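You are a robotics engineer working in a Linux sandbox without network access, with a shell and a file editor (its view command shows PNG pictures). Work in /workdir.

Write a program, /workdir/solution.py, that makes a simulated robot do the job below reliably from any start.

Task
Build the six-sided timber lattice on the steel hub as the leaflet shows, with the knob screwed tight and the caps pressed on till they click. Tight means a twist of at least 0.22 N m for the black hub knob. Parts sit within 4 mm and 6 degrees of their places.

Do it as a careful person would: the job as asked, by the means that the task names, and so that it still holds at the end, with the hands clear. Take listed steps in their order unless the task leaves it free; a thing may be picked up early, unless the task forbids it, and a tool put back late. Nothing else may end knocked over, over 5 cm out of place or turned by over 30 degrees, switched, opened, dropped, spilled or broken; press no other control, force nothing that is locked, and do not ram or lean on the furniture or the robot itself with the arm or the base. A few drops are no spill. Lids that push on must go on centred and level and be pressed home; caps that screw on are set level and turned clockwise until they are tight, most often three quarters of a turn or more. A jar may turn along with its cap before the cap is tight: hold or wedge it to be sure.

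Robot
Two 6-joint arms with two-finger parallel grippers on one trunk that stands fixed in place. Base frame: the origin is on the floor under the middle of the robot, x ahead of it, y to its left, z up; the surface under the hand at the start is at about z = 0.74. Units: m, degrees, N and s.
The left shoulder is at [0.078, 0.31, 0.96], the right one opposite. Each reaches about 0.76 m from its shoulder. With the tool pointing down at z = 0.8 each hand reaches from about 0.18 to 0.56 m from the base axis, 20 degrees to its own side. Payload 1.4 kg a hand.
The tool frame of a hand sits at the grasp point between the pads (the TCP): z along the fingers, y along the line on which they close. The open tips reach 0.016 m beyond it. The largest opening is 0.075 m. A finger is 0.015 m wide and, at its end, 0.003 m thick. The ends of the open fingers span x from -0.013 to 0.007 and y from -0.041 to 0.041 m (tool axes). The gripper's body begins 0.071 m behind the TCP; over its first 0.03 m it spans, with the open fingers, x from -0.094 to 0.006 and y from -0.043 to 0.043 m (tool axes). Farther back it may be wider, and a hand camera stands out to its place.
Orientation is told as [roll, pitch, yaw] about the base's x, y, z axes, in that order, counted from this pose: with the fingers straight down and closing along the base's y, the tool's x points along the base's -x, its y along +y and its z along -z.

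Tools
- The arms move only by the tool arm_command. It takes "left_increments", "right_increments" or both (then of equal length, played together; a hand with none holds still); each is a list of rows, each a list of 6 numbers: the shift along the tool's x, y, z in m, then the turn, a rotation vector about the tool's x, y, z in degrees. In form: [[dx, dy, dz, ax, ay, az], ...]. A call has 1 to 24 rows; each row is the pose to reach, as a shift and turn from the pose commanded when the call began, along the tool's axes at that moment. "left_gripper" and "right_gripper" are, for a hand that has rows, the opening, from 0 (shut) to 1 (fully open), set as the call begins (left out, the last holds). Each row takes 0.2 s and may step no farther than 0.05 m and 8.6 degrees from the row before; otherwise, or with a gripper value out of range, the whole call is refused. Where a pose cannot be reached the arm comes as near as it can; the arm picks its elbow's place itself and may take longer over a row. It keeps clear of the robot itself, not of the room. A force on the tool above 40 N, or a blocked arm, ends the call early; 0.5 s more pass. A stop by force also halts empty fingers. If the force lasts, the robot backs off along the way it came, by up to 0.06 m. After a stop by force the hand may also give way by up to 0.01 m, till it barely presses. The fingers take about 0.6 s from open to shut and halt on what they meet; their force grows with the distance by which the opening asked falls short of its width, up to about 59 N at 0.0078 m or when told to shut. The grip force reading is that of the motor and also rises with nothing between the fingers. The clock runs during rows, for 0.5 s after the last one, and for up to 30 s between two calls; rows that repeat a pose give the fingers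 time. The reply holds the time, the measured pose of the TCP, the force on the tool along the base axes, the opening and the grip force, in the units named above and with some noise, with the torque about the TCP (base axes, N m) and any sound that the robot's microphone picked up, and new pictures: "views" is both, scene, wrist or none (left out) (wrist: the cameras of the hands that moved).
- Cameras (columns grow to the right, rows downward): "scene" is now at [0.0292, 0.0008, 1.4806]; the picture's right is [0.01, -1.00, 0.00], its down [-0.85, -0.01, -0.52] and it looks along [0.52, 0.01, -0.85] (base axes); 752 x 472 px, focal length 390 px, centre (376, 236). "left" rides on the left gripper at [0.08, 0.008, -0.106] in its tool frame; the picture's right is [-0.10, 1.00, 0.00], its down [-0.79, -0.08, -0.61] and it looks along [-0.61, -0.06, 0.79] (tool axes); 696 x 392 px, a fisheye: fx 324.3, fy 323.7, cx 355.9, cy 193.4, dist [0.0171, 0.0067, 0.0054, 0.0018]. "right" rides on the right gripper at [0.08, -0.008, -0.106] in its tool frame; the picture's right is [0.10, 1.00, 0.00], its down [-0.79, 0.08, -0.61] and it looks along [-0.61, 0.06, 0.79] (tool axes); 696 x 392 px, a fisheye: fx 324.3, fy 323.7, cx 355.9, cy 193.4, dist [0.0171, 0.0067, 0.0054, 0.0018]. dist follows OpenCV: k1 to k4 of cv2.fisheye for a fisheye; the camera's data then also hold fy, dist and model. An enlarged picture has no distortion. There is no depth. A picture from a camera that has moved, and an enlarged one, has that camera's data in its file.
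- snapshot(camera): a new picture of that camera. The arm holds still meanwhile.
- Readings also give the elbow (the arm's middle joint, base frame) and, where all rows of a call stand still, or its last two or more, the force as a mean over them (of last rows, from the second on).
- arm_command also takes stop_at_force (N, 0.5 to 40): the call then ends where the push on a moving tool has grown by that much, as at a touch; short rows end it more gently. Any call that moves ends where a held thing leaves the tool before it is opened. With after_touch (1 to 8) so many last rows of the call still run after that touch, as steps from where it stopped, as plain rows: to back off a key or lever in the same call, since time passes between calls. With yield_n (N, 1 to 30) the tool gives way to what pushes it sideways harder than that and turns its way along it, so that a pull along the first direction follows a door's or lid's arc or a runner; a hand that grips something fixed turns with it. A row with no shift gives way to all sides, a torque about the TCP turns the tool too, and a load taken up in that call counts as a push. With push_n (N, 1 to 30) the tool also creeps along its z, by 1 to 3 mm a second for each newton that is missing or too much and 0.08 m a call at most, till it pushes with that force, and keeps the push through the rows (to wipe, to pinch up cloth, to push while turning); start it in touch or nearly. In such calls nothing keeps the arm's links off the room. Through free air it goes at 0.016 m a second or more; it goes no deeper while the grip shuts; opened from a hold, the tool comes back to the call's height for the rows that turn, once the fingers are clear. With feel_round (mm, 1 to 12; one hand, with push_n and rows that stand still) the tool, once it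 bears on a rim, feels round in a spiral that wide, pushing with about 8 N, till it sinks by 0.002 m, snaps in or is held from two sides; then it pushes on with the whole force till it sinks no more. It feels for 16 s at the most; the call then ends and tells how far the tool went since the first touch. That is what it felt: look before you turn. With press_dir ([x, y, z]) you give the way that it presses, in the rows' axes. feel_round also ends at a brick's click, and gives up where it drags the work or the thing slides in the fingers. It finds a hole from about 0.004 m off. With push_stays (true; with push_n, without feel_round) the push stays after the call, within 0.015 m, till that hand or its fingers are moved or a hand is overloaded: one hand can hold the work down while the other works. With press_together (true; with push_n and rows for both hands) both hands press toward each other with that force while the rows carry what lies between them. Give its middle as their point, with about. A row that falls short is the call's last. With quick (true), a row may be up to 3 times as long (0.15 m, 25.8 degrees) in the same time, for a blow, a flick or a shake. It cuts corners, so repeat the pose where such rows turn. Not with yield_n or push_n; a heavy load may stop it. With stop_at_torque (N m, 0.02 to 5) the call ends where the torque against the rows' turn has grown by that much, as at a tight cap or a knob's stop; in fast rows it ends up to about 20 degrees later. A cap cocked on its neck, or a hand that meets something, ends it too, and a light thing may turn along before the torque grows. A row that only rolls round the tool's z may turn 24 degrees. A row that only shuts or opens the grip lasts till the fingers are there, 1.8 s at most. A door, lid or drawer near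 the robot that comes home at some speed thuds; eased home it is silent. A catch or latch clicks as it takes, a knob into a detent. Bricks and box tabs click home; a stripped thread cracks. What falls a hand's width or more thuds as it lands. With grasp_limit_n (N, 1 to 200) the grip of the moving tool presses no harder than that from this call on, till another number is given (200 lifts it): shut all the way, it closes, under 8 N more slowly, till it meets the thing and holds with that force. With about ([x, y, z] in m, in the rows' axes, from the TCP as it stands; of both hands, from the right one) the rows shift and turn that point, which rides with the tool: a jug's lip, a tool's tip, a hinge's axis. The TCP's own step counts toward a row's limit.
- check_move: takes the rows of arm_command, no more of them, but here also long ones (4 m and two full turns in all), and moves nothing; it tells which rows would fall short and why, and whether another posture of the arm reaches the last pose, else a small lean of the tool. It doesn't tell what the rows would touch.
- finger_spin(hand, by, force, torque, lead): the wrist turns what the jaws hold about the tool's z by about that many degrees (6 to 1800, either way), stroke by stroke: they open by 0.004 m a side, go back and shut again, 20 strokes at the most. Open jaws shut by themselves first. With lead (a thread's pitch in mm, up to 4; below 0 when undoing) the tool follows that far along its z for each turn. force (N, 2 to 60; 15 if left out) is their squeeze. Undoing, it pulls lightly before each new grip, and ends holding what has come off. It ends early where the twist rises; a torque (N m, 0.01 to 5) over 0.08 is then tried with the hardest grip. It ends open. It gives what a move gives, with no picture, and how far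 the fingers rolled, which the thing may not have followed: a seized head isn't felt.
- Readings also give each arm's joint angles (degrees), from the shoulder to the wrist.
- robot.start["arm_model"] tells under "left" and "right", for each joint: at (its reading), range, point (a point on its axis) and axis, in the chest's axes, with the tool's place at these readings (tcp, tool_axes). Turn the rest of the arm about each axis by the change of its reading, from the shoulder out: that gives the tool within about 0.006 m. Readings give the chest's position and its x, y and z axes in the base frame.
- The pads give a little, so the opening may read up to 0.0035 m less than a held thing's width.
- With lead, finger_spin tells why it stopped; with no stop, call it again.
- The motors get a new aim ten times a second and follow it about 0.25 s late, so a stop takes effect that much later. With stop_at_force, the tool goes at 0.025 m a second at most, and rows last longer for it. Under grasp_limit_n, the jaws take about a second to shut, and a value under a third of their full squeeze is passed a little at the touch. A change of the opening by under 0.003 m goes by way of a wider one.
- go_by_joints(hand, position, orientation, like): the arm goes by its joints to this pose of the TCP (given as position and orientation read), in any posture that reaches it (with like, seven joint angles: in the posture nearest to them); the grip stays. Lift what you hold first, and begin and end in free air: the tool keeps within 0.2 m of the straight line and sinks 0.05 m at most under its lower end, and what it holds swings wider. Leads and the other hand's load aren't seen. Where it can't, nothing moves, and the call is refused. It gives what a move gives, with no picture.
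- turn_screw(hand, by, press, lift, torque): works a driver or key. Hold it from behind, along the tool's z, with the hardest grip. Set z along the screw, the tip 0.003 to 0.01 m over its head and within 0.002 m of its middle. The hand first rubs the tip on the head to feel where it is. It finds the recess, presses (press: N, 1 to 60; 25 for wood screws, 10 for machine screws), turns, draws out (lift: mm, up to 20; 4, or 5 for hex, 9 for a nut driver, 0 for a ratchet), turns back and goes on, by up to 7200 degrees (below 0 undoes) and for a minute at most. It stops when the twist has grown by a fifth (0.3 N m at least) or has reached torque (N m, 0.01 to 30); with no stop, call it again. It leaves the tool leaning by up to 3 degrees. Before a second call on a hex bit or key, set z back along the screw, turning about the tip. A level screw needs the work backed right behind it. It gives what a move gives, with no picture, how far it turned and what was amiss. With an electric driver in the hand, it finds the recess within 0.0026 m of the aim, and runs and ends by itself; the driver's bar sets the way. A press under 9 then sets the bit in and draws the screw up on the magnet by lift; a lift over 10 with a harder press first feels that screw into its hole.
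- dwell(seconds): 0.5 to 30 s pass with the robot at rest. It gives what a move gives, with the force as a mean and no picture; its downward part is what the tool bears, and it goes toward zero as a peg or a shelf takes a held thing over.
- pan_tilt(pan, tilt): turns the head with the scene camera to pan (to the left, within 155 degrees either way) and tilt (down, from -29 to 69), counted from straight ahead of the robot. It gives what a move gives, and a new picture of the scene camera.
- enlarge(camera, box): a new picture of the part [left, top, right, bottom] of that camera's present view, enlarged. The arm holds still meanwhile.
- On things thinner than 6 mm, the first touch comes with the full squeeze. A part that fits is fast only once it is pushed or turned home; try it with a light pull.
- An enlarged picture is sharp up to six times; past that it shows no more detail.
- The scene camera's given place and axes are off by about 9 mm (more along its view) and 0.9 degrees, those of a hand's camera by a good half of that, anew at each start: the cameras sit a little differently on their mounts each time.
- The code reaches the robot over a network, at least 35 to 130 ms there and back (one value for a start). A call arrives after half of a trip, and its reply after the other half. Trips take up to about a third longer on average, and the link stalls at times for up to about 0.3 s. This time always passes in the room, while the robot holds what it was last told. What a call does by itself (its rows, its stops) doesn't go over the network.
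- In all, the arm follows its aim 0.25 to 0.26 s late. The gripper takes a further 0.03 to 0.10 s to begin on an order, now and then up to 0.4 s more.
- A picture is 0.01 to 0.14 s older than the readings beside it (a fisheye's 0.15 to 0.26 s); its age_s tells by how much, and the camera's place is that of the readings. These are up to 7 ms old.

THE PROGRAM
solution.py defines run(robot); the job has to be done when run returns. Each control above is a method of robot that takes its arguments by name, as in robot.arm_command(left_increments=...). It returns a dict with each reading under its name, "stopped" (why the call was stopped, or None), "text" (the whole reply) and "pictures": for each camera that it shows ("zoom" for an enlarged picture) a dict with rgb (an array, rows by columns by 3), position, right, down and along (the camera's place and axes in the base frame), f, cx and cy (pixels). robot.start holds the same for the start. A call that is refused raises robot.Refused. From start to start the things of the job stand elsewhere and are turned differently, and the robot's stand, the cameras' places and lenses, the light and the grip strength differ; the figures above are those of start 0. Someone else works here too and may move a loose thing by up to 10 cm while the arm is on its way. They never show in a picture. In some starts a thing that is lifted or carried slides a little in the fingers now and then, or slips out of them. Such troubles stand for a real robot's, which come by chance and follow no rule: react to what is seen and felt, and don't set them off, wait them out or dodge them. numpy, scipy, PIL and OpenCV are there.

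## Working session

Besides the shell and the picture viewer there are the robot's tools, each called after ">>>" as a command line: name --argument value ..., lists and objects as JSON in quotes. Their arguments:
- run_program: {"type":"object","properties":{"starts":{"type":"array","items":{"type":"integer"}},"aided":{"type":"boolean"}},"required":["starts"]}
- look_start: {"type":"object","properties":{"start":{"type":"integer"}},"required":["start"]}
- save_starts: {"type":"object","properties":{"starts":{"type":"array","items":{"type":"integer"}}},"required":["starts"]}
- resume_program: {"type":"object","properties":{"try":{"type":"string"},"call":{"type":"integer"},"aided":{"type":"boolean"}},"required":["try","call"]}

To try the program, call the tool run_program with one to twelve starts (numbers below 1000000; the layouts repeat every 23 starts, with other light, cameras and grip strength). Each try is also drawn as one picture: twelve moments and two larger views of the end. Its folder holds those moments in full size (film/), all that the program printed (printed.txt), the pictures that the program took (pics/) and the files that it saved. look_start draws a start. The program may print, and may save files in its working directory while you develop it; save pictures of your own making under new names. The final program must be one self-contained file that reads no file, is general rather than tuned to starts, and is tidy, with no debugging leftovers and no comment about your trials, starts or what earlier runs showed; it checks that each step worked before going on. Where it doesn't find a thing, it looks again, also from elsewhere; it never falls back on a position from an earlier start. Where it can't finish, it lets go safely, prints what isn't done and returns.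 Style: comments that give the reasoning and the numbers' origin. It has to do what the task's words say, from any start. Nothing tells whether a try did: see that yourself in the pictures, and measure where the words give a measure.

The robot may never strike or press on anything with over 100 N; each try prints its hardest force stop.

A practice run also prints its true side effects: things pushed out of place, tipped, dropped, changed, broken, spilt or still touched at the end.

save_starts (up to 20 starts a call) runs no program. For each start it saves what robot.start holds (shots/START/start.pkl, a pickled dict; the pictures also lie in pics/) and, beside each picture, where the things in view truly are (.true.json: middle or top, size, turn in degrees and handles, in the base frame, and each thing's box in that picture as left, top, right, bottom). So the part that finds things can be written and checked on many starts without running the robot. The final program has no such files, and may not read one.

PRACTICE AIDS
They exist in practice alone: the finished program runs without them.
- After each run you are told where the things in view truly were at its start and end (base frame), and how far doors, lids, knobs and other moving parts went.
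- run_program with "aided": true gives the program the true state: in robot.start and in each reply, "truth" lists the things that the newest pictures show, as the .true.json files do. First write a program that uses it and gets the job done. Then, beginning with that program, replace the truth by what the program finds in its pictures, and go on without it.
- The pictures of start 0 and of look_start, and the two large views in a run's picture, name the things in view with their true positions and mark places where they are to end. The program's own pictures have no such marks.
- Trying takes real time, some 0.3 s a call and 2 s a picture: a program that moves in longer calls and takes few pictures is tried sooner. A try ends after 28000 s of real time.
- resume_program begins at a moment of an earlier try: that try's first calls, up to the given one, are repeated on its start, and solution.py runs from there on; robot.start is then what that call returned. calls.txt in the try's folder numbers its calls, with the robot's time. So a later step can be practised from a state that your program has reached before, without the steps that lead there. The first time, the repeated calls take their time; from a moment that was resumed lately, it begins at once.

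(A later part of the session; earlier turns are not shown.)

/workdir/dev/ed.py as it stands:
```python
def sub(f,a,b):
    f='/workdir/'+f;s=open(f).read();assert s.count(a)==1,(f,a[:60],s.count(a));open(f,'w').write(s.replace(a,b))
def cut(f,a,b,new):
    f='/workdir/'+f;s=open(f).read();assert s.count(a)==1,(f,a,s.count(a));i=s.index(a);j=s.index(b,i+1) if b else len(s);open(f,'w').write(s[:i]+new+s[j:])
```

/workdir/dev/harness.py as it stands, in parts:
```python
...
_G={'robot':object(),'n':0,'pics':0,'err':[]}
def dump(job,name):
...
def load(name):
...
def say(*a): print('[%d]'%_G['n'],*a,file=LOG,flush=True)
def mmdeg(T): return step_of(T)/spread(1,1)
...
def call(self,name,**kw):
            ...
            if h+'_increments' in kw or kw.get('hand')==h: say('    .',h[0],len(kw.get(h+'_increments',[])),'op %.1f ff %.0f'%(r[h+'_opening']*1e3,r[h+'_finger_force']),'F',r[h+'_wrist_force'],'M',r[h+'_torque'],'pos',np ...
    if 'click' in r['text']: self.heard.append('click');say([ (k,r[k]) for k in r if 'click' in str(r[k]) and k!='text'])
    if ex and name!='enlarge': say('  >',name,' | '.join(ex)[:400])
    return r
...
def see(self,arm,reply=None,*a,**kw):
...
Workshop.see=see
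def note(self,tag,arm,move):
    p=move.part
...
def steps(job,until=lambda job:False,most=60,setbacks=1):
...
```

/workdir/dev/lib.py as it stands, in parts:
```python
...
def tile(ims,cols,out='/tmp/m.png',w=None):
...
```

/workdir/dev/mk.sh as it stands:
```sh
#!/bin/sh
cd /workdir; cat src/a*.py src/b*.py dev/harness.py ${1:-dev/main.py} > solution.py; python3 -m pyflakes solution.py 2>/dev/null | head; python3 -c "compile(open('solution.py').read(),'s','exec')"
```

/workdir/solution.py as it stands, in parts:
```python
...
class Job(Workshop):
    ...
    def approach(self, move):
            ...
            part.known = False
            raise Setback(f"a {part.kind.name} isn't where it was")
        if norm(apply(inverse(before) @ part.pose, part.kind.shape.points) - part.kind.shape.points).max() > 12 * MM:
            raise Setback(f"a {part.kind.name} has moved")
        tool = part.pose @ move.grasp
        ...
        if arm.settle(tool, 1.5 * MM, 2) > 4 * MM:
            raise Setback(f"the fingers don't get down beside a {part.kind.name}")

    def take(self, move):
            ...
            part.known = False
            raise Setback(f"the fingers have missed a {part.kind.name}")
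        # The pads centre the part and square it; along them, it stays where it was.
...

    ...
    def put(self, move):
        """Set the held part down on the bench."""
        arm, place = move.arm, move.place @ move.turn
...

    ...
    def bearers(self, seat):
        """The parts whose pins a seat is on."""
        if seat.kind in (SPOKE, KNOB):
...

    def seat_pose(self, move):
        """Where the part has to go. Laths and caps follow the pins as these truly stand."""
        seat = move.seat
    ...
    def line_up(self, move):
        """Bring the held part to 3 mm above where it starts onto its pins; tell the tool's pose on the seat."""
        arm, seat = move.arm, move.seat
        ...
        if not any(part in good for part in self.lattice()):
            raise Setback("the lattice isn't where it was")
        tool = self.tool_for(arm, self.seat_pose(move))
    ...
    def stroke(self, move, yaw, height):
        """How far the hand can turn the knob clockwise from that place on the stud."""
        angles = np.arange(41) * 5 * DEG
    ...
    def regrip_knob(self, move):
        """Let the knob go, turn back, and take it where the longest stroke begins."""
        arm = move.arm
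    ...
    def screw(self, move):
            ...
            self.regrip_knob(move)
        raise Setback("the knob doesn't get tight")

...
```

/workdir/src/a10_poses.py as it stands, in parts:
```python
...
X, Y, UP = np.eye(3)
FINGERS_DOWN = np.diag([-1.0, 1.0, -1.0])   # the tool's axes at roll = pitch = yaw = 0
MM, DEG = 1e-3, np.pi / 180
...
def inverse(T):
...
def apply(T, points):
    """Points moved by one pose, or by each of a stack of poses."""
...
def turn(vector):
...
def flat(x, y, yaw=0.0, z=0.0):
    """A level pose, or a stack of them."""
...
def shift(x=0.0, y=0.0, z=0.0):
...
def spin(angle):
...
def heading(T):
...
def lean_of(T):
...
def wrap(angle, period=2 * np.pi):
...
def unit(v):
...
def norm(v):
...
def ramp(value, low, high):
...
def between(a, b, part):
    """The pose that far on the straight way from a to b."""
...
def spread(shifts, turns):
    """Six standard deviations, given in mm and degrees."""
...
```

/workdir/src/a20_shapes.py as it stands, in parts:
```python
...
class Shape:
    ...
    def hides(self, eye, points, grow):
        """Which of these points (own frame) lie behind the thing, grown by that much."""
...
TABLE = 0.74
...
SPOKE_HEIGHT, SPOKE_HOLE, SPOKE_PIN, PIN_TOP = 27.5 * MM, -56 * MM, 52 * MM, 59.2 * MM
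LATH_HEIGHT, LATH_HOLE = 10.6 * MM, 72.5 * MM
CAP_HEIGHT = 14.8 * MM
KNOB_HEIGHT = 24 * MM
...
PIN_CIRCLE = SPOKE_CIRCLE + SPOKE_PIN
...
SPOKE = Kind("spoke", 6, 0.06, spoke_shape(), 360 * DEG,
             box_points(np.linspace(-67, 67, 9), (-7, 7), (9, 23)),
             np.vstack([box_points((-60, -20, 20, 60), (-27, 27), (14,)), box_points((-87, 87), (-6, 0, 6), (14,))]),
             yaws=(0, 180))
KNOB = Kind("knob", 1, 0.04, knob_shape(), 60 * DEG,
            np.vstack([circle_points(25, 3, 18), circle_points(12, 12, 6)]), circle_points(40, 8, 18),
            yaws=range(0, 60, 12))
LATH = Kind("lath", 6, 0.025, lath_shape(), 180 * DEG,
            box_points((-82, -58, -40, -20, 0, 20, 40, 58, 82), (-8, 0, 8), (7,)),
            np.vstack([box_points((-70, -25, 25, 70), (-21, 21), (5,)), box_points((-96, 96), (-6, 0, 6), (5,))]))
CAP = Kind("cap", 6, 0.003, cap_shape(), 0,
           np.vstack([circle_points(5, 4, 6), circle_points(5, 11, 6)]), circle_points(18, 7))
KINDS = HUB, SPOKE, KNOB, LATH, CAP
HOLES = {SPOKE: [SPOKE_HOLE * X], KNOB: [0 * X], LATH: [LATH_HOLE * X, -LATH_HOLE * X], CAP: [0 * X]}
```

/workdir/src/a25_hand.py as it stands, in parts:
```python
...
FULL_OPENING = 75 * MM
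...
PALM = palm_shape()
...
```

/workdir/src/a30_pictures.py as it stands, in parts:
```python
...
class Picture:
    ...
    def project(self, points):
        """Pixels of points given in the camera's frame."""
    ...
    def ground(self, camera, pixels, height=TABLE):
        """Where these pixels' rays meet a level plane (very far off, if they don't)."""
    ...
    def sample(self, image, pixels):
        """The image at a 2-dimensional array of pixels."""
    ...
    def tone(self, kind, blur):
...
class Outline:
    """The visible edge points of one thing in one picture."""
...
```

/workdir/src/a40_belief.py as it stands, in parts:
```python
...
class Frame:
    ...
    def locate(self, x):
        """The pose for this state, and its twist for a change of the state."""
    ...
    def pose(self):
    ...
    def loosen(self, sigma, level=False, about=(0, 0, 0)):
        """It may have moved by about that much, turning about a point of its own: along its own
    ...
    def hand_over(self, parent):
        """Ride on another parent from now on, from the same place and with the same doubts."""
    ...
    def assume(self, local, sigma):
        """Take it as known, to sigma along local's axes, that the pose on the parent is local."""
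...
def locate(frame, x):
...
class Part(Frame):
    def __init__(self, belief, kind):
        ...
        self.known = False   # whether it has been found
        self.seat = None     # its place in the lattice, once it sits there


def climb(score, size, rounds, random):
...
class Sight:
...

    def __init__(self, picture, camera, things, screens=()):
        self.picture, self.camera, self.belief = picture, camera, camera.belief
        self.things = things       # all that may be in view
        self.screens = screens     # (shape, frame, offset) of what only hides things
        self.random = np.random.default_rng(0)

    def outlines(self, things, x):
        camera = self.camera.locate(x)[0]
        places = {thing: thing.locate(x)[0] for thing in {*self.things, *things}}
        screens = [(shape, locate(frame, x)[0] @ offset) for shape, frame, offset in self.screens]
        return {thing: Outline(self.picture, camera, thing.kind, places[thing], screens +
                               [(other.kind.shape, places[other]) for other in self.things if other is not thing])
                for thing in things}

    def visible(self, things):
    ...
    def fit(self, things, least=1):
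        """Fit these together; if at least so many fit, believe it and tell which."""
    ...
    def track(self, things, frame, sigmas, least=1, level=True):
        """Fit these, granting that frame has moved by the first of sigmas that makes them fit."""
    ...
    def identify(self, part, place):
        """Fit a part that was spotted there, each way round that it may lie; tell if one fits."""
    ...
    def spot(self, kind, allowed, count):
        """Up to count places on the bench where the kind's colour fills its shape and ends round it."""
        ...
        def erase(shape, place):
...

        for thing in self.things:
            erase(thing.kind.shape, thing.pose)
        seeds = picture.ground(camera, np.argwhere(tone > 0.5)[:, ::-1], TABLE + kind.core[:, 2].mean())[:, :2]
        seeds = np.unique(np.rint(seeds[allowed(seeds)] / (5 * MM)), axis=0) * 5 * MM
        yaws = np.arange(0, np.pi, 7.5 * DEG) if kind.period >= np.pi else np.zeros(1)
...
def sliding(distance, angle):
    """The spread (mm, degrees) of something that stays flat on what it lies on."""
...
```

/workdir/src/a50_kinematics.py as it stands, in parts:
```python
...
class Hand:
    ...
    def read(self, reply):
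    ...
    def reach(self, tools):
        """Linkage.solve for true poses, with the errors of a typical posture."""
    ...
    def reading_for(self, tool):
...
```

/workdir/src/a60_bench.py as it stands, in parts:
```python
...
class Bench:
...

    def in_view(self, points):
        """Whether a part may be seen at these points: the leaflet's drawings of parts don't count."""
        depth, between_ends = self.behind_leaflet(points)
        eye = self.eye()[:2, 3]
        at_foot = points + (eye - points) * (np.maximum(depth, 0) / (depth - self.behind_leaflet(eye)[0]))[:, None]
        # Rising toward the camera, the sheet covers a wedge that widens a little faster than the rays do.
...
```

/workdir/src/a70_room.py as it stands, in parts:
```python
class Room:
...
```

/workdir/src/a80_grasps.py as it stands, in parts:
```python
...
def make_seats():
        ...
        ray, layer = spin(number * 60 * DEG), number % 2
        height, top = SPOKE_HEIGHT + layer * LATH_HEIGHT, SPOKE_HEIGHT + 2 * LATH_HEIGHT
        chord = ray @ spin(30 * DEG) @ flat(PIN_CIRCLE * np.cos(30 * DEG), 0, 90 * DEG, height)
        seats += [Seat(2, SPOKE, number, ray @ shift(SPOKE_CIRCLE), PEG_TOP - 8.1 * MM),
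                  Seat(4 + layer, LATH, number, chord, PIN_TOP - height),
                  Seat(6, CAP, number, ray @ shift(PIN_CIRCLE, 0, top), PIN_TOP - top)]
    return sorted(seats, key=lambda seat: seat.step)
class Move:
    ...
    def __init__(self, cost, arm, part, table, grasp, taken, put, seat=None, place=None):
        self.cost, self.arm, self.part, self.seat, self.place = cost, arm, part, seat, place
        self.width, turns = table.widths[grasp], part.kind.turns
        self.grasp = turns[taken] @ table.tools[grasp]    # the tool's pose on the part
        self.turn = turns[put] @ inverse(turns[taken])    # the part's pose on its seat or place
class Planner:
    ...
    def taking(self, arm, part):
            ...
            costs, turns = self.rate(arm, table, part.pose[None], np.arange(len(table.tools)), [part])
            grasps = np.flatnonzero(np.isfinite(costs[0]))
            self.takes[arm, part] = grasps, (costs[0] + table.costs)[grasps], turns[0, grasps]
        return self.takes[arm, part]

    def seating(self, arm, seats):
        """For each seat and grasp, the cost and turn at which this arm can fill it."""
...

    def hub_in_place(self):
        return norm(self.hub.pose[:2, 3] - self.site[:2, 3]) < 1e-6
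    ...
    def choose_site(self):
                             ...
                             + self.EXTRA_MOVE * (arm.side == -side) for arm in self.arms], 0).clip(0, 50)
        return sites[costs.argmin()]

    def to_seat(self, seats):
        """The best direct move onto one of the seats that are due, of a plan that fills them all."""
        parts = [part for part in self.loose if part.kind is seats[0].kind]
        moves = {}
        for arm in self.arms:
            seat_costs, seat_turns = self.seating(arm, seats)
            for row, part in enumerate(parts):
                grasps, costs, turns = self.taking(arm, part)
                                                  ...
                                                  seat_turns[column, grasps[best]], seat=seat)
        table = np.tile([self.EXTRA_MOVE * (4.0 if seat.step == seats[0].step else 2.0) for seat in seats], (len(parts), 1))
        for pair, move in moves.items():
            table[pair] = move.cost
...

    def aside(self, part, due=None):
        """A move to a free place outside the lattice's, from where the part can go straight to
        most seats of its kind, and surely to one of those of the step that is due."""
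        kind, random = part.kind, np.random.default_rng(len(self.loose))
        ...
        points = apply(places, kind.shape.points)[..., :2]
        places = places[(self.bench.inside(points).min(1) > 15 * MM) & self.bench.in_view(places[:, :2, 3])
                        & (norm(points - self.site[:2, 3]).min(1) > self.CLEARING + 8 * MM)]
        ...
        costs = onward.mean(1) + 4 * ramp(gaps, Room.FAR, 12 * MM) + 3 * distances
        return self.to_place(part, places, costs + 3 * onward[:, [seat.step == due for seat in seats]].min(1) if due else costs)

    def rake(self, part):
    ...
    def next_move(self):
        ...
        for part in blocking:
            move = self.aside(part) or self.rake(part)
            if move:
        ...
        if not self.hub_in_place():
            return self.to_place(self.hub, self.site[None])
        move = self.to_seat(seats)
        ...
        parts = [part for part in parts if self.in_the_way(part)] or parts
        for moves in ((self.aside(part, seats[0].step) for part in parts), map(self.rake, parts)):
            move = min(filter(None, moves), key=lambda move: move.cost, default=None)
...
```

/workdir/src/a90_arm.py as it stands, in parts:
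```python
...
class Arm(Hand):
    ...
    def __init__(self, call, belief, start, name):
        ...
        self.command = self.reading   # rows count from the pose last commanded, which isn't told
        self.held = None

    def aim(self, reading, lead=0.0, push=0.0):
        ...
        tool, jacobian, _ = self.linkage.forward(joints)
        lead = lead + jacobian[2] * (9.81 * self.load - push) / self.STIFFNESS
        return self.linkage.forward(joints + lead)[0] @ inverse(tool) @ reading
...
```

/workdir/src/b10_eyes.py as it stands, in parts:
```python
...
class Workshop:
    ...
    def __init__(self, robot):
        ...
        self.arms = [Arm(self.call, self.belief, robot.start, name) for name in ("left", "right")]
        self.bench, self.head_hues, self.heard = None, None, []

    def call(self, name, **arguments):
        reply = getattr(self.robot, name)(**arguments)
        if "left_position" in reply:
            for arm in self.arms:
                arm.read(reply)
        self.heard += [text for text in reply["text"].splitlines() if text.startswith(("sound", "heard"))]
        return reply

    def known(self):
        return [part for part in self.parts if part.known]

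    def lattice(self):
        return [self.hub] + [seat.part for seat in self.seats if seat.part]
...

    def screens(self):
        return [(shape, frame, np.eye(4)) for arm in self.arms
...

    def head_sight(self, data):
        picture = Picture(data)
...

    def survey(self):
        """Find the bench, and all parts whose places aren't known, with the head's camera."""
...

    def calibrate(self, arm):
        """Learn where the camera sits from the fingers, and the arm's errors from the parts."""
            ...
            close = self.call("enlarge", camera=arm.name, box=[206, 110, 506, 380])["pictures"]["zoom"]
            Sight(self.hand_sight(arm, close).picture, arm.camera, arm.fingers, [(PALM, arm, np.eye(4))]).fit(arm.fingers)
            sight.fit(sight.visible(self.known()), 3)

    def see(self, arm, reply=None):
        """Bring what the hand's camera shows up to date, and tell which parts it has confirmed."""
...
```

View /workdir/shots/9/pics/000_scene.png

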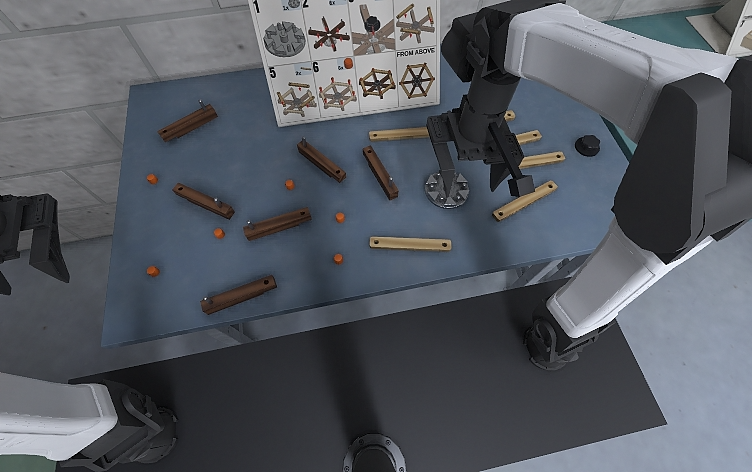

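```bash
cd /workdir; cp -r src /tmp/src_ctx4; cat > /tmp/e.py <<'E'
from ed import *
# --- belief
sub('src/a40_belief.py','''        self.seat = None     # its place in the lattice, once it sits there
''','''        self.seat = None     # its place in the lattice, once it sits there
        self.snags = []      # the arms and grasps with which a move of it has failed
''')
sub('src/a40_belief.py','''    def outlines(self, things, x):
        camera = self.camera.locate(x)[0]
        places = {thing: thing.locate(x)[0] for thing in {*self.things, *things}}
        screens = [(shape, locate(frame, x)[0] @ offset) for shape, frame, offset in self.screens]
        return {thing: Outline(self.picture, camera, thing.kind, places[thing], screens +
                               [(other.kind.shape, places[other]) for other in self.things if other is not thing])
                for thing in things}
''','''    def bodies(self, x):
        """The shape and pose of all that may hide something."""
        shapes = {thing: thing.kind.shape for thing in self.things} | self.screens
        return {frame: (shape, frame.locate(x)[0]) for frame, shape in shapes.items()}

    def outlines(self, things, x):
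        camera, bodies = self.camera.locate(x)[0], self.bodies(x)
        return {thing: Outline(self.picture, camera, thing.kind, thing.locate(x)[0],
                               [body for other, body in bodies.items() if other is not thing])
                for thing in things}

    def lacks(self, part):
        """Whether the part's place is in plain view, and its colour isn't there."""
        camera, points = self.camera.pose, apply(part.pose, part.kind.core)
        seen = apply(inverse(camera), points)
        pixels = self.picture.project(seen)
        clear = (seen[:, 2] > 0.02) & self.picture.inside(pixels)
        for other, (shape, place) in self.bodies(self.belief.x).items():
            if other is not part:
                clear &= ~shape.hides(apply(inverse(place), camera[:3, 3]), apply(inverse(place), points), 2 * MM)
        return clear.mean() > 0.3 and self.picture.sample(self.picture.tone(part.kind, 0.5), pixels[None, clear]).mean() < 0.4
''')
sub('src/a40_belief.py','def __init__(self, picture, camera, things, screens=()):','def __init__(self, picture, camera, things, screens):')
sub('src/a40_belief.py','# (shape, frame, offset) of what only hides things','# the frames and shapes of what only hides things')
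sub('src/a40_belief.py','''        for thing in self.things:
            erase(thing.kind.shape, thing.pose)
''','''        for shape, place in self.bodies(self.belief.x).values():
            erase(shape, place)
''')
sub('src/a40_belief.py','seeds[allowed(seeds)]','seeds[allowed(seeds, camera)]')
# --- bench
sub('src/a60_bench.py','''    def in_view(self, points):
        """Whether a part may be seen at these points: the leaflet's drawings of parts don't count."""
        depth, between_ends = self.behind_leaflet(points)
        eye = self.eye()[:2, 3]
''','''    def in_view(self, points, camera):
        """Whether a part may be seen at these points: the leaflet's drawings of parts don't count."""
        depth, between_ends = self.behind_leaflet(points)
        eye = camera[:2, 3]
''')
# --- arm
sub('src/a90_arm.py','''        lead = lead + jacobian[2]''','''        # With its command more than some 13 cm ahead, the robot takes the arm for blocked.
        push = min(push, 0.125 / norm(jacobian[:3] @ (jacobian[2] / self.STIFFNESS)))
        lead = lead + jacobian[2]''')
# --- planner
sub('src/a80_grasps.py','''        height, top = SPOKE_HEIGHT + layer * LATH_HEIGHT, SPOKE_HEIGHT + 2 * LATH_HEIGHT
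''','''        height = SPOKE_HEIGHT + layer * LATH_HEIGHT
''')
sub('src/a80_grasps.py','ray @ shift(PIN_CIRCLE, 0, top), PIN_TOP - top)','ray @ shift(PIN_CIRCLE, 0, CAP_SEAT), PIN_TOP - CAP_SEAT)')
sub('src/a20_shapes.py','CAP_HEIGHT = 14.8 * MM','CAP_HEIGHT, CAP_SEAT = 14.8 * MM, 51 * MM             # the latter: a cap\'s rim over the bench')
sub('src/a80_grasps.py','''        self.width, turns = table.widths[grasp], part.kind.turns
''','''        self.choice, self.width, turns = (grasp, taken), table.widths[grasp], part.kind.turns
''')
sub('src/a80_grasps.py','''            grasps = np.flatnonzero(np.isfinite(costs[0]))
''','''            tools = part.kind.turns[turns[0]] @ table.tools
            for snagged in [grasp for other, grasp in part.snags if other is arm]:
                unlike = norm(tools[:, :3, 3] - snagged[:3, 3]) + 0.05 * norm(tools[:, :3, :3] - snagged[:3, :3]).max(1)
                costs += 3 * ramp(unlike, 0.04, 0)
            grasps = np.flatnonzero(np.isfinite(costs[0]))
''')
cut('src/a80_grasps.py','    def seating(self, arm, seats):','    def hub_in_place','''    def seating(self, seats):
        """For each arm, seat and grasp, the cost and the turn at which the seat can be filled."""
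        table, places = GRASPS[seats[0].kind], self.site @ np.array([seat.local for seat in seats])
        size = len(self.arms), len(seats), len(table.tools)
        costs, turns = np.full(size, np.inf), np.zeros(size, int)
        # What lies loose in the lattice's place will be gone by then.
        ignore = [part for part in self.loose if self.in_the_way(part)] + [self.hub] * (not self.hub_in_place())
        for k, arm in enumerate(self.arms):
            rated = self.rate(arm, table, places, np.flatnonzero(table.seating), ignore)
            costs[k][:, table.seating], turns[k][:, table.seating] = rated
        # A hard seat has to be filled all the same, so the best way to fill it costs 2 at most.
        return costs - np.clip((costs + table.costs).min((0, 2)) - 2, 0, 50)[:, None], turns

''')
sub('src/a80_grasps.py','''        for arm in self.arms:
            seat_costs, seat_turns = self.seating(arm, seats)
''','''        for arm, seat_costs, seat_turns in zip(self.arms, *self.seating(seats)):
''')
sub('src/a80_grasps.py','''        for arm in self.arms:
            seat_costs = self.seating(arm, seats)[0] + GRASPS[kind].costs
''','''        for arm, seat_costs in zip(self.arms, self.seating(seats)[0] + GRASPS[kind].costs):
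''')
sub('src/a80_grasps.py','''        return sites[costs.argmin()]
''','''        # The fewer of the ways round the knob a hand can reach, the more strokes it needs.
        knob = sites[:, None] @ shift(z=SPOKE_HEIGHT) @ spin(np.arange(24) * 15 * DEG) @ GRASPS[KNOB].tools[0]
        strokes = [(arm.reach(knob.reshape(-1, 4, 4))[1] > 8 * DEG).reshape(len(sites), -1).sum(1) for arm in self.arms]
        return sites[np.argmin(costs + self.EXTRA_MOVE * ramp(np.max(strokes, 0), 12, 4))]
''')
sub('src/a80_grasps.py','def aside(self, part, due=None):','def aside(self, part, due=None, shun=None):')
sub('src/a80_grasps.py','''most seats of its kind, and surely to one of those of the step that is due."""''','''most seats of its kind, and surely to one of those of the step that is due. Around shun,
        a tool's pose, there has to be room for the hand."""''')
sub('src/a80_grasps.py','self.bench.in_view(places[:, :2, 3])','self.bench.in_view(places[:, :2, 3], self.bench.eye())')
sub('src/a80_grasps.py','''        return self.to_place(part, places, costs + 3 * onward[:, [seat.step == due for seat in seats]].min(1) if due else costs)
''','''        if due:
            costs += 3 * onward[:, [seat.step == due for seat in seats]].min(1)
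        if shun is not None:
            costs += 20 * ramp(norm(places[:, :2, 3] - shun[:2, 3]), 0.3, 0.2)
        return self.to_place(part, places, costs)

    def put_away(self, move):
        """A move to the bench for the part that is in the hand for that move."""
        for arm in self.arms:
            grasps, turns = np.array([move.choice] * (arm is move.arm), int).reshape(-1, 2).T
            self.takes[arm, move.part] = grasps, np.zeros(len(grasps)), turns
        return self.aside(move.part)

    def make_way(self, part):
        """A move of what keeps the hand from taking or raking this part."""
        tables = [tables[part.kind] for tables in (GRASPS, RAKES) if part.kind in tables]
        for table, arm in itertools.product(tables, self.arms):
            costs, turns = self.rate(arm, table, part.pose[None], np.arange(len(table.tools)), self.loose)
            best = np.argmin(costs[0] + table.costs)
            tool = part.pose @ part.kind.turns[turns[0, best]] @ table.tools[best]
            for other in self.loose if np.isfinite(costs[0, best]) else ():
                gap = Room(self.bench, [other]).hand_gaps(arm, tool[None], table.widths[best] + 2 * PLAY)[0]
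                move = other is not part and gap < 3 * MM and self.aside(other, shun=tool)
                if move:
                    return move
        return None
''')
sub('src/a80_grasps.py','move = self.aside(part) or self.rake(part)','move = self.aside(part) or self.rake(part) or self.make_way(part)')
sub('src/a80_grasps.py','return self.to_place(self.hub, self.site[None])','return self.to_place(self.hub, self.site[None]) or self.make_way(self.hub)')
sub('src/a80_grasps.py','map(self.rake, parts)):','map(self.rake, parts), map(self.make_way, parts)):')
sub('src/a80_grasps.py','''        parts = [part for part in self.loose if part.kind is seats[0].kind]
        moves = {}
''','''        parts = [part for part in self.loose if part.kind is seats[0].kind]
        moves = {}
''')
sub('src/a80_grasps.py','''        table = np.tile([self.EXTRA_MOVE * (4.0 if seat.step == seats[0].step else 2.0) for seat in seats], (len(parts), 1))
''','''        table = np.outer(np.ones(len(parts)), [self.EXTRA_MOVE * (4 if seat.step == seats[0].step else 2) for seat in seats])
''')
# --- eyes
f='src/b10_eyes.py'
sub(f,'''        self.bench, self.head_hues, self.heard = None, None, []
''','''        self.bench, self.head_hues = None, None
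        self.sight = None   # the newest picture of a hand's camera
        self.heard = ""     # the last sound
''')
cut(f,'        reply = getattr(self.robot, name)','    def known','''        try:
            reply = getattr(self.robot, name)(**arguments)
        except self.robot.Refused as refusal:
            raise Setback(f"{name} was refused: {refusal}") from refusal
        if "left_position" in reply:
            for arm in self.arms:
                arm.read(reply)
        self.heard = " ".join(text for text in reply["text"].splitlines() if text.startswith("heard")) or self.heard
        return reply

''')
cut(f,'    def screens(self):','    def head_sight','''    def missing(self):
        return [part for part in self.parts if not part.known]

    def screens(self):
        return {arm: PALM for arm in self.arms} | {finger: finger.kind.shape for arm in self.arms for finger in arm.fingers}

''')
cut(f,'    def survey(self):','    def calibrate','''    def lose(self, part):
        """The part isn't where it was believed to be."""
        if part.seat:
            part.seat.part = None
        if part.parent:
            part.hand_over(None)
        part.known, part.seat = False, None

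    def check_lattice(self, wide):
        """Find the lattice anew, in case it has been moved, and see that no part has left it."""
        lattice = self.lattice()
        for moved in (False, True):
            if moved:
                wide.track(lattice, self.hub, [sliding(50, 20)], (len(lattice) + 1) // 2)
            close = self.zoom(wide.picture, self.hub.pose[:3, 3] + 0.03 * UP, 260)
            visible = list(close.visible(lattice))
            good = close.track(visible, self.hub, (sliding(1, 1), sliding(8, 5)), max(len(visible) // 2, 1))
            if good:
                for part in lattice[1:]:
                    if part not in good and close.lacks(part):
                        self.lose(part)
                return
        if len(lattice) > 1:
            raise Setback("the lattice isn't seen")
        self.lose(self.hub)

    def pick_out(self, sight, closer=None):
        """Look for the missing parts in a picture; closer gives a sharper one of a place in it."""
        for kind in KINDS:
            missing = [part for part in self.missing() if part.kind is kind]
            sight.things = self.known()
            places = sight.spot(kind, self.bench.in_view, len(missing) + 2) if missing else []
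            pixels = [sight.picture.project(apply(inverse(sight.camera.pose), place[:3, 3])) for place in places]
            for place, pixel in zip(places, pixels):
                if missing:
                    # Each fit tells more about the camera, and so about where a pixel lies.
                    place[:3, 3] = sight.picture.ground(sight.camera.pose, pixel)
                    close = closer(apply(place, kind.shape.points)) if closer else sight
                    close.things = self.known()
                    if close.identify(missing[0], place):
                        missing.pop(0)

    def survey(self):
        """Check all parts with the head's camera, and look for those whose places aren't known."""
        for arm in self.arms:
            self.park(arm)
        wide, close = self.head_sight(self.call("pan_tilt", pan=0, tilt=58)["pictures"]["scene"]), None
        self.bench = self.bench or Bench(wide.picture, self.head)
        if self.hub.known:
            self.check_lattice(wide)
        for part in self.known():
            if part not in self.lattice() and wide.lacks(part):
                self.lose(part)

        def closer(points):
            nonlocal close
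            if close is None or not close.picture.inside(close.picture.project(apply(inverse(self.head.pose), points)), 15).all():
                close = self.zoom(wide.picture, points.mean(0))
            return close

        self.pick_out(wide, closer)

    def search(self):
        """Look for what the head doesn't find with the hands' cameras: first where it was last, then all over."""
        places = [part.pose[:2, 3] for part in self.missing() if part.pose[2, 3] > 0]
        for x, y in places + [(0.5, 0.35), (0.55, 0.1), (0.55, -0.2), (0.5, -0.5)]:
            if self.missing():
                arm, other = self.arms[::1 if y > 0 else -1]
                self.park(other)
                dx, dy = (x, y) - arm.linkage.base[:2]
                tool = flat(x, y, np.arctan2(dy, dx), TABLE) @ pose(turn(-15 * DEG * Y) @ FINGERS_DOWN)
                self.see(arm, arm.travel(arm.raised(tool, 0.16, 0.05), self.room(), FULL_OPENING, wait=3, views="wrist"))
                self.pick_out(self.sight)

''')
sub(f,'[(PALM, arm, np.eye(4))])','{arm: PALM})')
sub(f,'''            sight.fit(sight.visible(self.known()), 3)
''','''            sight.fit(sight.visible(self.known()), 3)
        arm.calibrated = True
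''')
sub('src/a90_arm.py','''        self.held = None
''','''        self.held, self.calibrated = None, False
''')
E
PYTHONPATH=$PYTHONPATH:dev python3 /tmp/e.py
cat > src/b20_job.py <<'E'

# ----------------------------------------------------------------------------
# Handling a part
# ----------------------------------------------------------------------------

# How far above its place a part comes to rest by itself.
PROUD = {SPOKE: 0.0, LATH: 0.0, KNOB: 7.5 * MM, CAP: 2 * MM}
PITCH = 1.25 * MM   # of the stud, an M8
TIGHT = 0.3         # N m: the task's 0.22, and a third more for the error of the reading
IDLE_TWIST = 0.05   # N m that the wrist reads while it turns freely
HOLD_DOWN = 30      # N; under it the hub takes over 0.4 N m before it slips on the bench


class Fitter(Workshop):
    """Takes parts, sets them down, and mounts them."""

    def other(self, arm):
        return self.arms[1 - self.arms.index(arm)]

    def approach(self, move):
        """Look at the part from above, once more from just over its grasp, and go down round it."""
        arm, part = move.arm, move.part
        self.park(self.other(arm))
        before, opening = part.pose, move.width + 2 * PLAY if move.width else 0
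        view = self.viewpoint(arm, part.pose @ move.grasp, 0.07, [part])
        for first in (True, False):
            good = self.see(arm, arm.travel(view, self.room(), opening, wait=3, views="wrist"))
            if part not in good and (first or self.sight.lacks(part)):
                if part not in self.lattice():
                    self.lose(part)
                raise Setback(f"a {part.kind.name} isn't where it was")
            if norm(apply(part.pose, part.kind.core) - apply(before, part.kind.core)).max() > 12 * MM and part.kind.period:
                raise Setback(f"a {part.kind.name} has moved")
            view = shift(z=0.03) @ part.pose @ move.grasp
        tool = part.pose @ move.grasp
        if not self.possible(arm, tool, opening, [part]):
            raise Setback(f"there is no room beside a {part.kind.name}")
        arm.go(view, tool)
        if arm.settle(tool, 1.5 * MM, 2) > 4 * MM:
            raise Setback(f"the fingers don't get down beside a {part.kind.name}")

    def possible(self, arm, tool, opening, ignore):
        """Whether the arm reaches this pose, and the hand has room there to within what the pictures tell."""
        return arm.reach(tool[None])[1][0] > -2 * DEG and self.room().hand_gaps(arm, tool[None], opening, ignore)[0] > -2 * MM

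    def clasp(self, move):
        """Shut the fingers on the part."""
        arm, part = move.arm, move.part
        arm.grip(0)
        if not -6 * MM < arm.opening - move.width < 4 * MM:
            if part not in self.lattice():
                self.lose(part)
            raise Setback(f"the fingers have missed a {part.kind.name}")
        part.hand_over(arm)
        arm.held = part

    def take(self, move):
        arm, part = move.arm, move.part
        self.approach(move)
        # From the lattice, a part has to come clear of the pins.
        lift = 0.03 + 0.012 * (part.pose[2, 3] > TABLE + 0.02)
        self.clasp(move)
        # The pads centre the part and square it; along them, it stays where it was.
        local = inverse(move.grasp)
        axes = np.kron(np.eye(2), abs(local[:3, :3].T))
        part.loosen(axes @ spread(np.array([0.5, 2, 0.5]), np.array([2, 1, 2])))
        part.assume(local, axes @ spread(np.array([5, 0.5, 5]), np.array([1, 5, 2])))
        arm.load = part.kind.mass
        arm.go(shift(z=lift) @ arm.pose, wait=0)

    def tool_for(self, arm, place):
        return place @ inverse(arm.held.local)

    def let_go(self, arm, parent):
        arm.load = 0.0
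        arm.relax()
        part, arm.held = arm.held, None
        part.hand_over(parent)
        arm.grip(arm.opening + 2 * PLAY + 2 * MM)
        return part

    def put(self, move):
        """Set the held part down on the bench."""
        arm, part, place = move.arm, move.part, move.place @ move.turn
        self.see(arm, arm.travel(arm.raised(place @ move.grasp, 0.04), self.room(), wait=3, views="wrist"))
        # If it has swung in the fingers, it lands as nearly level as the hand can bring it.
        for share in np.linspace(0, 1, 5):
            tool = between(self.tool_for(arm, place), place @ move.grasp, share)
            tool = shift(z=TABLE - apply(tool @ part.local, np.vstack(part.kind.shape.corners))[:, 2].min()) @ tool
            if self.possible(arm, tool, arm.opening + 2 * PLAY, [part]):
                break
        arm.go(shift(z=0.015) @ tool, shift(z=-1.5 * MM) @ tool, step=8 * MM, free=False)
        self.let_go(arm, None)
        x, y, _ = part.pose[:3, 3]
        part.put(flat(x, y, heading(part.pose), TABLE), None, sliding(3, 3))
        arm.go(shift(z=0.03) @ arm.pose, wait=0)

    def rake(self, move):
        arm, part = move.arm, move.part
        self.approach(move)
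        pull = (move.place[:3, 3] - part.pose[:3, 3]) * (1, 1, 0)
        self.lose(part)
        arm.go(shift(*pull) @ arm.pose, step=8 * MM, free=False)
        back = shift(*(-0.01 * unit(pull))) @ arm.pose
        arm.go(back, shift(z=0.04) @ back, wait=0)

    def bearers(self, seat):
        """The parts whose pins a seat is on."""
        if seat.kind in (SPOKE, KNOB):
            return [self.hub]
        spokes = [other.part for other in self.seats if other.kind is SPOKE]
        return [spokes[(seat.number + k) % 6] for k in range(1 + (seat.kind is LATH))]

    def seat_pose(self, move):
        """Where the part has to go. Laths and caps follow the pins as these truly stand."""
        seat = move.seat
        place = self.hub.pose @ seat.local
        if seat.kind in (LATH, CAP):
            pins = np.array([apply(spoke.pose, (SPOKE_PIN, 0, PIN_TOP)) for spoke in self.bearers(seat)])
            x, y, _ = pins[-1] - pins[0]
            place = flat(*pins.mean(0)[:2], np.arctan2(y, x) if seat.kind is LATH else heading(place), place[2, 3])
        return place @ move.turn

    def holes(self, move):
        """Where the part's holes are, counted from where they belong."""
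        holes = HOLES[move.part.kind]
        return apply(inverse(self.seat_pose(move)) @ move.part.pose, holes) - holes

    def line_up(self, move):
        """Bring the held part to 3 mm above where it starts onto its pins; tell the tool's pose on the seat."""
        arm, part, seat = move.arm, move.part, move.seat
        above = shift(z=seat.travel + 3 * MM)
        view = self.viewpoint(arm, self.tool_for(arm, self.seat_pose(move)), 0.07, self.bearers(seat))
        good = self.see(arm, arm.travel(view, self.room(), wait=3, views="wrist"))
        if part not in good:
            raise Setback(f"the {part.kind.name} isn't seen in the fingers")
        if not any(other in good for other in self.lattice()):
            raise Setback("the lattice isn't where it was")
        tool = self.tool_for(arm, self.seat_pose(move))
        if not self.possible(arm, tool, arm.opening, [part]):
            raise Setback(f"the {part.kind.name} can't be mounted as it lies in the fingers")
        arm.travel(shift(z=0.015) @ above @ tool, self.room(), wait=0)
        self.see(arm, arm.go(above @ tool, wait=3, views="wrist"))
        tool = self.tool_for(arm, self.seat_pose(move))
        arm.settle(above @ tool, 0.8 * MM)
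        return tool

    def clicked(self, move):
        return move.part.kind is CAP and "snap" in self.heard

    def slide_on(self, move):
        """Lower the held part down its pins as far as it goes, and press a cap on till it clicks."""
        arm, kind, rest = move.arm, move.part.kind, PROUD[move.part.kind]
        for _ in range(3):
            tool = shift(z=rest) @ self.line_up(move)
            arm.go(tool, step=4 * MM, wait=0, free=False)
            for force, stir in ((4, 0), (5, 6 * MM), (10, 6 * MM)):
                arm.press(tool, force, stir)
                if self.holes(move)[:, 2].max() < rest + 2 * MM:
                    break
            # The part may have given way in the fingers instead; only a picture tells.
            self.see(arm, arm.relax(views="wrist"))
            down = self.holes(move)[:, 2].max() < rest + 2.5 * MM
            # A cap takes 4 to 10 N; from 25 N it slides in the fingers.
            for force in (7, 11, 15, 19) if down and kind is CAP else ():
                if not self.clicked(move):
                    arm.press(self.tool_for(arm, self.seat_pose(move)), force)
            if self.clicked(move) or down and kind is not CAP:
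                return
            arm.go(shift(z=move.seat.travel + 0.01) @ tool, wait=0)
        raise Setback(f"a {kind.name} doesn't go onto its pin")

    def release(self, move):
        """Let the part go on its seat, and look whether it sits there."""
        arm, seat, tool = move.arm, move.seat, move.arm.pose
        part = self.let_go(arm, self.hub)
        self.hub.loosen(sliding(1, 1), level=True)
        for spoke in self.lattice() if seat.kind is not SPOKE else ():
            if spoke.kind is SPOKE:
                spoke.loosen(sliding(0, 0.5), about=SPOKE_HOLE * X)
        place, rest = inverse(self.hub.pose) @ self.seat_pose(move), 0.0
        if seat.kind is KNOB:
            place, rest = flat(0, 0, heading(part.local), part.local[2, 3]), PROUD[KNOB]
        part.put(place, self.hub, spread(np.array([1.5, 1.5, 4]), 2))
        seat.part, part.seat = part, seat
        arm.go(shift(z=0.03) @ arm.pose, wait=0)
        for height in (0.07, 0.11):
            good = self.see(arm, arm.travel(self.viewpoint(arm, tool, height, [part]), self.room(), wait=3, views="wrist"))
            off = np.zeros((1, 3)) if seat.kind is KNOB else self.holes(move)
            off[:, 2] = self.holes(move)[:, 2] - rest
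            if part in good and norm(off[:, :2]).max() < 3.5 * MM and off[:, 2].max() < 3 * MM:
                return
        if part in good or self.sight.lacks(part):
            self.lose(part)
            part.known = part in good
            raise Setback(f"a {part.kind.name} doesn't sit on its pin")

    def mount(self, move):
        self.heard = ""
        self.slide_on(move)
        if move.part.kind is KNOB:   # a first stroke makes the thread take
            move.part.seat = move.seat
            self.turn_knob(move)
        self.release(move)

    def stroke(self, move, yaw, height):
        """How far the hand can turn the knob clockwise from that place on the stud."""
        angles = np.arange(41) * 5 * DEG
        tools = self.hub.pose @ flat(0, 0, yaw - angles, height) @ move.grasp
        free = (move.arm.reach(tools)[1] > 8 * DEG) & (self.room().hand_gaps(move.arm, tools, 60 * MM, [move.part]) > 0)
        return angles[max(np.argmin(np.r_[free, False]) - 1, 0)]

    def turn_knob(self, move):
        """One stroke, leaning on the knob so that the hub can't turn along; tell the twist at its end."""
        arm, place = move.arm, inverse(self.hub.pose) @ move.part.pose
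        yaw, height = heading(place), place[2, 3]
        stroke = self.stroke(move, yaw, height)

        def tool(angle):
            return self.hub.pose @ flat(0, 0, yaw - angle, height) @ move.grasp

        def turn_through(angles, push):
            arm.play(arm.leading([arm.reading_for(tool(angle)) for angle in angles], push))

        # Pictures tell the height to 1 mm; well above the spokes, the knob spins freely.
        if height - PITCH * stroke / (2 * np.pi) > SPOKE_HEIGHT + 1.3 * MM:
            arm.press(tool(0), HOLD_DOWN / 3)
            turn_through(np.linspace(0, stroke, 2 + int(stroke / (7 * DEG)))[1:], HOLD_DOWN / 3)
            return 0.0
        arm.press(tool(0), HOLD_DOWN)
        angle, twists = 0.0, [0.0] * 3
        # Once the flange bears, the twist grows by 0.012 N m a degree; if it doesn't get there in
        # 30 degrees, the hub is turning along. A reading is off by 0.03 N m, so three count together.
        while angle < stroke and np.mean(twists[-3:]) < TIGHT and np.sum(np.array(twists) > 0.15) < 15:
            step = (2 if max(twists[-2:]) > 0.1 or len(twists) < 5 else 8) * DEG
            turn_through([angle + step / 2, angle + step], HOLD_DOWN)
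            angle += step
            twists.append(arm.torque[2] - IDLE_TWIST)
        return np.mean(twists[-3:])

    def regrip_knob(self, move):
        """Let the knob go, turn back, and take it where the longest stroke begins."""
        arm = move.arm
        knob = self.let_go(arm, self.hub)
        height = knob.local[2, 3]
        yaw = max(heading(knob.local) + np.arange(6) * 60 * DEG, key=lambda yaw: self.stroke(move, yaw, height))
        start = self.hub.pose @ flat(0, 0, yaw, height)
        # Of the two ways round, only the one that the wrist's joint goes is open.
        about = arm.joints[5] - arm.reach((start @ move.grasp)[None])[0][0, 5]
        back = about + wrap(yaw - heading(knob.local) - about)
        angles = np.linspace(back, 0, 2 + int(abs(back) / (7.5 * DEG)))
        knob.put(flat(0, 0, yaw, height), self.hub, spread(np.array([0.3, 0.3, 1.5]), np.array([1, 1, 3])))
        self.hub.loosen(sliding(0.5, 1), level=True)
        self.see(arm, arm.follow([arm.reading_for(start @ spin(-angle) @ move.grasp) for angle in angles], wait=3, views="wrist"))
        arm.settle(self.hub.pose @ flat(0, 0, heading(knob.local), knob.local[2, 3]) @ move.grasp, 1.5 * MM, 2)
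        self.clasp(move)

    def knob_move(self, knob):
        """The hand and the grasp that give the longest strokes."""
        moves = [Move(0, arm, knob, GRASPS[KNOB], 0, turned, turned, seat=knob.seat) for arm in self.arms for turned in range(6)]
        return max(moves, key=lambda move: self.stroke(move, heading(knob.local), knob.local[2, 3]))

    def screw(self, move):
        """Turn the knob till it is tight. The thread is six turns long, and a stroke up to half a turn."""
        self.approach(move)
        self.clasp(move)
        for _ in range(40):
            if self.turn_knob(move) >= TIGHT:
                return
            self.regrip_knob(move)
        raise Setback("the knob doesn't get tight")
E
cat > src/b30_job.py <<'E'


# ----------------------------------------------------------------------------
# The job
# ----------------------------------------------------------------------------

class Job(Fitter):
    """Goes through the leaflet's steps. Each move is planned from what is known then, so after
    a setback it is enough to empty the hands and look round."""

    def __init__(self, robot):
        super().__init__(robot)
        self.site, self.founded = None, False   # where the hub belongs, and whether it is there
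        self.move = None                        # the move under way
        self.tight = False
        self.surveyed = None                    # the leaflet's step for which all was last checked

    def due(self):
        """The leaflet's step that is to be done, or None after the last."""
        return min((seat.step for seat in self.seats if not seat.part or seat.kind is KNOB and not self.tight), default=None)

    def planner(self):
        if self.site is None:
            self.site = Planner(self.arms, self.bench, self.parts, self.seats).choose_site()
            self.founded = norm(self.site[:2, 3] - self.hub.pose[:2, 3]) < 1e-6
        if self.founded:
            self.site = self.hub.pose
        return Planner(self.arms, self.bench, self.parts, self.seats, self.site)

    def look_round(self):
        self.survey()
        for arm in self.arms:
            if not arm.calibrated:
                self.calibrate(arm)
                self.park(arm)
        self.search()
        if not self.hub.known:
            raise Setback("the hub isn't found")
        if len(self.lattice()) == 1 and self.site is not None and norm(self.hub.pose[:2, 3] - self.site[:2, 3]) > 0.02:
            self.site = None
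        self.surveyed = self.due()

    def step(self):
        """Make the next move."""
        knob = next(seat.part for seat in self.seats if seat.kind is KNOB)
        self.move = move = self.knob_move(knob) if knob and not self.tight else self.planner().next_move()
        if move is None:
            raise Setback(f"no part for step {self.due()} can be taken")
        if move.part is knob:
            self.screw(move)
            self.tight = True
            self.release(move)
        elif not move.width:
            self.rake(move)
            self.surveyed = None
        else:
            self.take(move)
            (self.mount if move.seat else self.put)(move)
            self.founded |= move.part is self.hub
        self.move = None

    def recover(self):
        """After a move that failed, get the hand empty and away from the parts."""
        move = self.move
        arm, part = move.arm, move.part
        part.snags.append((arm, move.grasp))
        move.setbacks += 1
        arm.relax(opening=0 if arm.held else None)
        if arm.held and arm.opening < 3 * MM:
            arm.held, arm.load = None, 0.0
            self.lose(part)
        if not arm.held:
            arm.grip(max(arm.opening + PLAY, move.width + 2 * PLAY))
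            arm.go(arm.raised(arm.pose, 0.04), wait=0)
        elif part.seat or move.seat and self.clicked(move):
            self.release(move)
        else:
            away = self.planner().put_away(move) if move.setbacks < 3 else None
            if away:
                arm.go(arm.raised(arm.pose, np.clip(TABLE + PIN_TOP + 0.01 - part.pose[2, 3], 0.01, 0.045)), wait=0)
                self.put(away)
            else:
                self.set_down(arm)
        self.move = None

    def set_down(self, arm):
        """Lower what the hand holds onto whatever lies below, and let it go."""
        lowest = apply(arm.held.pose, arm.held.kind.shape.points)[:, 2].min()
        with contextlib.suppress(Setback):
            arm.go(shift(z=TABLE - lowest) @ arm.pose, step=4 * MM, stop_at_force=8)
        self.lose(self.let_go(arm, None))
        arm.go(arm.raised(arm.pose, 0.04), wait=0)

    def build(self):
        """Go on till the lattice is whole, or till eight setbacks or 15 moves have brought no progress."""
        progress = setbacks = moves = 0
        while setbacks < 8 and moves < 15:
            try:
                if self.move:
                    self.recover()
                if self.surveyed is None or self.surveyed != self.due():
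                    self.look_round()
                if not self.due():
                    return
                moves += 1
                self.step()
            except Setback as setback:
                print(f"Setback: {setback}.")
                self.surveyed = None
                setbacks += 1
            if len(self.lattice()) + self.tight > progress:
                progress, setbacks, moves = len(self.lattice()) + self.tight, 0, 0

    def leave(self):
        """Empty the hands and take them away, whatever has happened."""
        for _ in range(4):
            with contextlib.suppress(Setback):
                if self.move:
                    self.recover()
                for arm in self.arms:
                    self.park(arm)
                return

    def faults(self):
        """What isn't as the task asks."""
        faults = [] if self.tight else ["the knob isn't tight"]
        for seat in self.seats:
            if not seat.part:
                faults.append(f"a {seat.kind.name} of step {seat.step} isn't mounted")
            elif norm(seat.part.local[:3, 3] - seat.local[:3, 3]) > 4 * MM:
                faults.append(f"a {seat.kind.name} seems to be over 4 mm off its place")
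        return faults


def run(robot):
    job = Job(robot)
    try:
        job.build()
    finally:
        job.leave()
    print("Not done: " + "; ".join(job.faults()) + "." if job.faults() else "The lattice is built.")
E
sed -i '1i import contextlib' src/a00_head.py
cat > /tmp/e.py <<'E'
from ed import *
sub('src/a80_grasps.py','''        self.choice, self.width''','''        self.setbacks = 0
        self.choice, self.width''')
f='dev/harness.py'
sub(f,'''    if 'click' in r['text']: self.heard.append('click');say([ (k,r[k]) for k in r if 'click' in str(r[k]) and k!='text'])
''','''    if _G.get('tw') is not None and name=='arm_command': _G['tw'].append(r[_G['twh']+'_torque'][2])
''')
cut(f,'def note(self,tag,arm,move):',None,'''def hook(cls,name,before=None,after=None):
    old=getattr(cls,name)
    def new(self,*a,**k):
        if before: before(self,*a,**k)
        r=old(self,*a,**k)
        if after: after(self,r,*a,**k)
        return r
    setattr(cls,name,new)
def tell(self,move,what=''):
    p=move.part
    say('MOVE',what,p.kind.name,self.parts.index(p),move.arm.name,'seat %d'%move.seat.number if move.seat else 'to %s'%(move.place[:2,3]*1e3),'from',p.pose[:3,3]*1e3,'lean %.0f'%(lean_of(p.pose)/DEG),'tilt %.0f'%(np.arccos(np.clip(-(p.pose@move.grasp)[2,2],-1,1))/DEG),'at',move.grasp[:3,3]*1e3,'w %.0f cost %.1f t %s'%(move.width*1e3,move.cost,_G['t']))
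def off(self,tag,move): say(' ',tag,'off',mmdeg(inverse(self.seat_pose(move))@move.part.pose),'F',move.arm.force,'op %.1f'%(move.arm.opening*1e3))
hook(Fitter,'approach',tell)
hook(Fitter,'line_up',None,lambda s,r,m:off(s,'lined',m))
hook(Fitter,'slide_on',None,lambda s,r,m:off(s,'slid',m))
hook(Fitter,'release',None,lambda s,r,m:off(s,'after',m))
hook(Arm,'press',None,lambda s,r,tool,force,stir=0:say('  press',force,stir,'dz %.1f'%((s.pose-tool)[2,3]*1e3),'F',s.force))
hook(Fitter,'turn_knob',lambda s,m:_G.update(tw=[],twh=m.arm.name,tk=(inverse(s.hub.pose)@m.part.pose)),
     lambda s,r,m:(say('  knob z %.1f stroke %.0f twist %.2f'%(_G['tk'][2,3]*1e3,s.stroke(m,heading(_G['tk']),_G['tk'][2,3])/DEG,r),np.round(np.array(_G['tw'])*100).astype(int),'F',m.arm.force,'hub',mmdeg(s.hub.pose)[[0,1,5]]),_G.update(tw=None)))
def skews(s): return np.array([wrap(heading(q.part.local)-heading(q.local))/DEG for q in s.seats if q.kind is SPOKE and q.part])
hook(Job,'look_round',None,lambda s,r:say('ROUND step',s.due(),'missing',[(s.parts.index(p),p.kind.name) for p in s.missing()],'hub',mmdeg(s.hub.pose)[[0,1,5]],'skews',skews(s)))
hook(Job,'step',lambda s:dump(s,'state_%d.pkl'%_G['n']))
hook(Job,'recover',lambda s:(dump(s,'state_%d.pkl'%_G['n']),say('RECOVER',s.move.part.kind.name,'held',bool(s.move.arm.held),'op %.1f'%(s.move.arm.opening*1e3),'at',s.move.part.pose[:3,3]*1e3)))
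hook(Workshop,'lose',lambda s,p:say('  lose',p.kind.name,s.parts.index(p),p.pose[:3,3]*1e3))
hook(Sight,'identify',None,lambda s,r,p,place:_G['n']>14 and say('  identify',p.kind.name,r,place[:2,3]*1e3,*((mmdeg(p.pose),) if r else ())))
_si=Setback.__init__
Setback.__init__=lambda s,*a:(_si(s,*a),say('SETBACK',*a))[0]
def begin(robot,state=None):
    _G['robot']=robot
    if not state: return Job(robot)
    job=load(state);_G['n']=int(state.split('_')[-1][:-4])
    robot.start.setdefault('pictures',{}).update(pickle.load(open('/workdir/shots/0/start.pkl','rb'))['pictures']);_G['t']=0
    return job
class Halt(Exception): pass
def whole(job):
    try:
        try: job.build()
        finally: dump(job,'state_%d.pkl'%_G['n']);job.leave()
    except Halt: pass
    except Exception: say(traceback.format_exc());print(traceback.format_exc()[-600:])
    import resource
    print('calls',_G['n'],'t',_G.get('t'),'cpu %.0f'%time.process_time(),'MB',resource.getrusage(0).ru_maxrss//1024,'seated',len(job.lattice())-1,'skews',skews(job),job.faults()[:3])
    for q in job.seats:
        if q.part: say('END',q.kind.name,q.number,mmdeg(inverse(q.local)@q.part.local),q.part.pose[:3,3]*1e3)
''')
open('/workdir/dev/main.py','w').write('''_turn=Fitter.turn_knob
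def turn_knob(self,move):
    r=_turn(self,move)
    if .15<r<TIGHT:
        _G['weak']=_G.get('weak',0)+1
        if _G['weak']>=2: print('weak twist',r);return TIGHT
    return r
Fitter.turn_knob=turn_knob
def run(robot):
    whole(begin(robot))
''')
E
PYTHONPATH=$PYTHONPATH:dev python3 /tmp/e.py; sh dev/mk.sh; cd dev; timeout 500 python3 t_plan.py 9 0 2
```

```text
{'hub': (32, np.int64(0)), 'spoke': (434, np.int64(59)), 'lath': (77, np.int64(42)), 'knob': (7, np.int64(1)), 'cap': (7, np.int64(6))}
9 [ 0.38 -0.06] 40 29 t4+18 lR>1 cR>1 cL>1 hR>0 sR0 sL0 sR1 sL0 sR1 cL>2 sL~7/54 sL>10/46 sL1 kR>2 kR0 lR0 lR0 lR1 lR0 lR~0 lR1 lR~1/36 lR1 cR1 cL1 cL1 cL1 cR2 cL2
0 [0.42 0.02] 20 27 t2+10 sL>6 hR>0 sL1 sL1 sL0 sL1 sL3/36 sL>14/60 sL1 kR>5 kR1 lR0 lR1 lR2/36 lR0 lR0 lR>11/46 lL0 cL1 cL1 cL1 cL>9/46 cR1 cL>10/46 cL2 cL>12/46 cR2
2 [0.37 0.  ] 50 26 t3+13 lR>2 lR>2 lR>3 cR>1 cL>1 hL>1 sR0 sL0 sL0 sL1 sL1 sL>11/54 sL0 kR0 lR0 lR0 lR2 lR0 lR1 lR1 cR1 cL1 cL1 cL2 cL2 cL2
```

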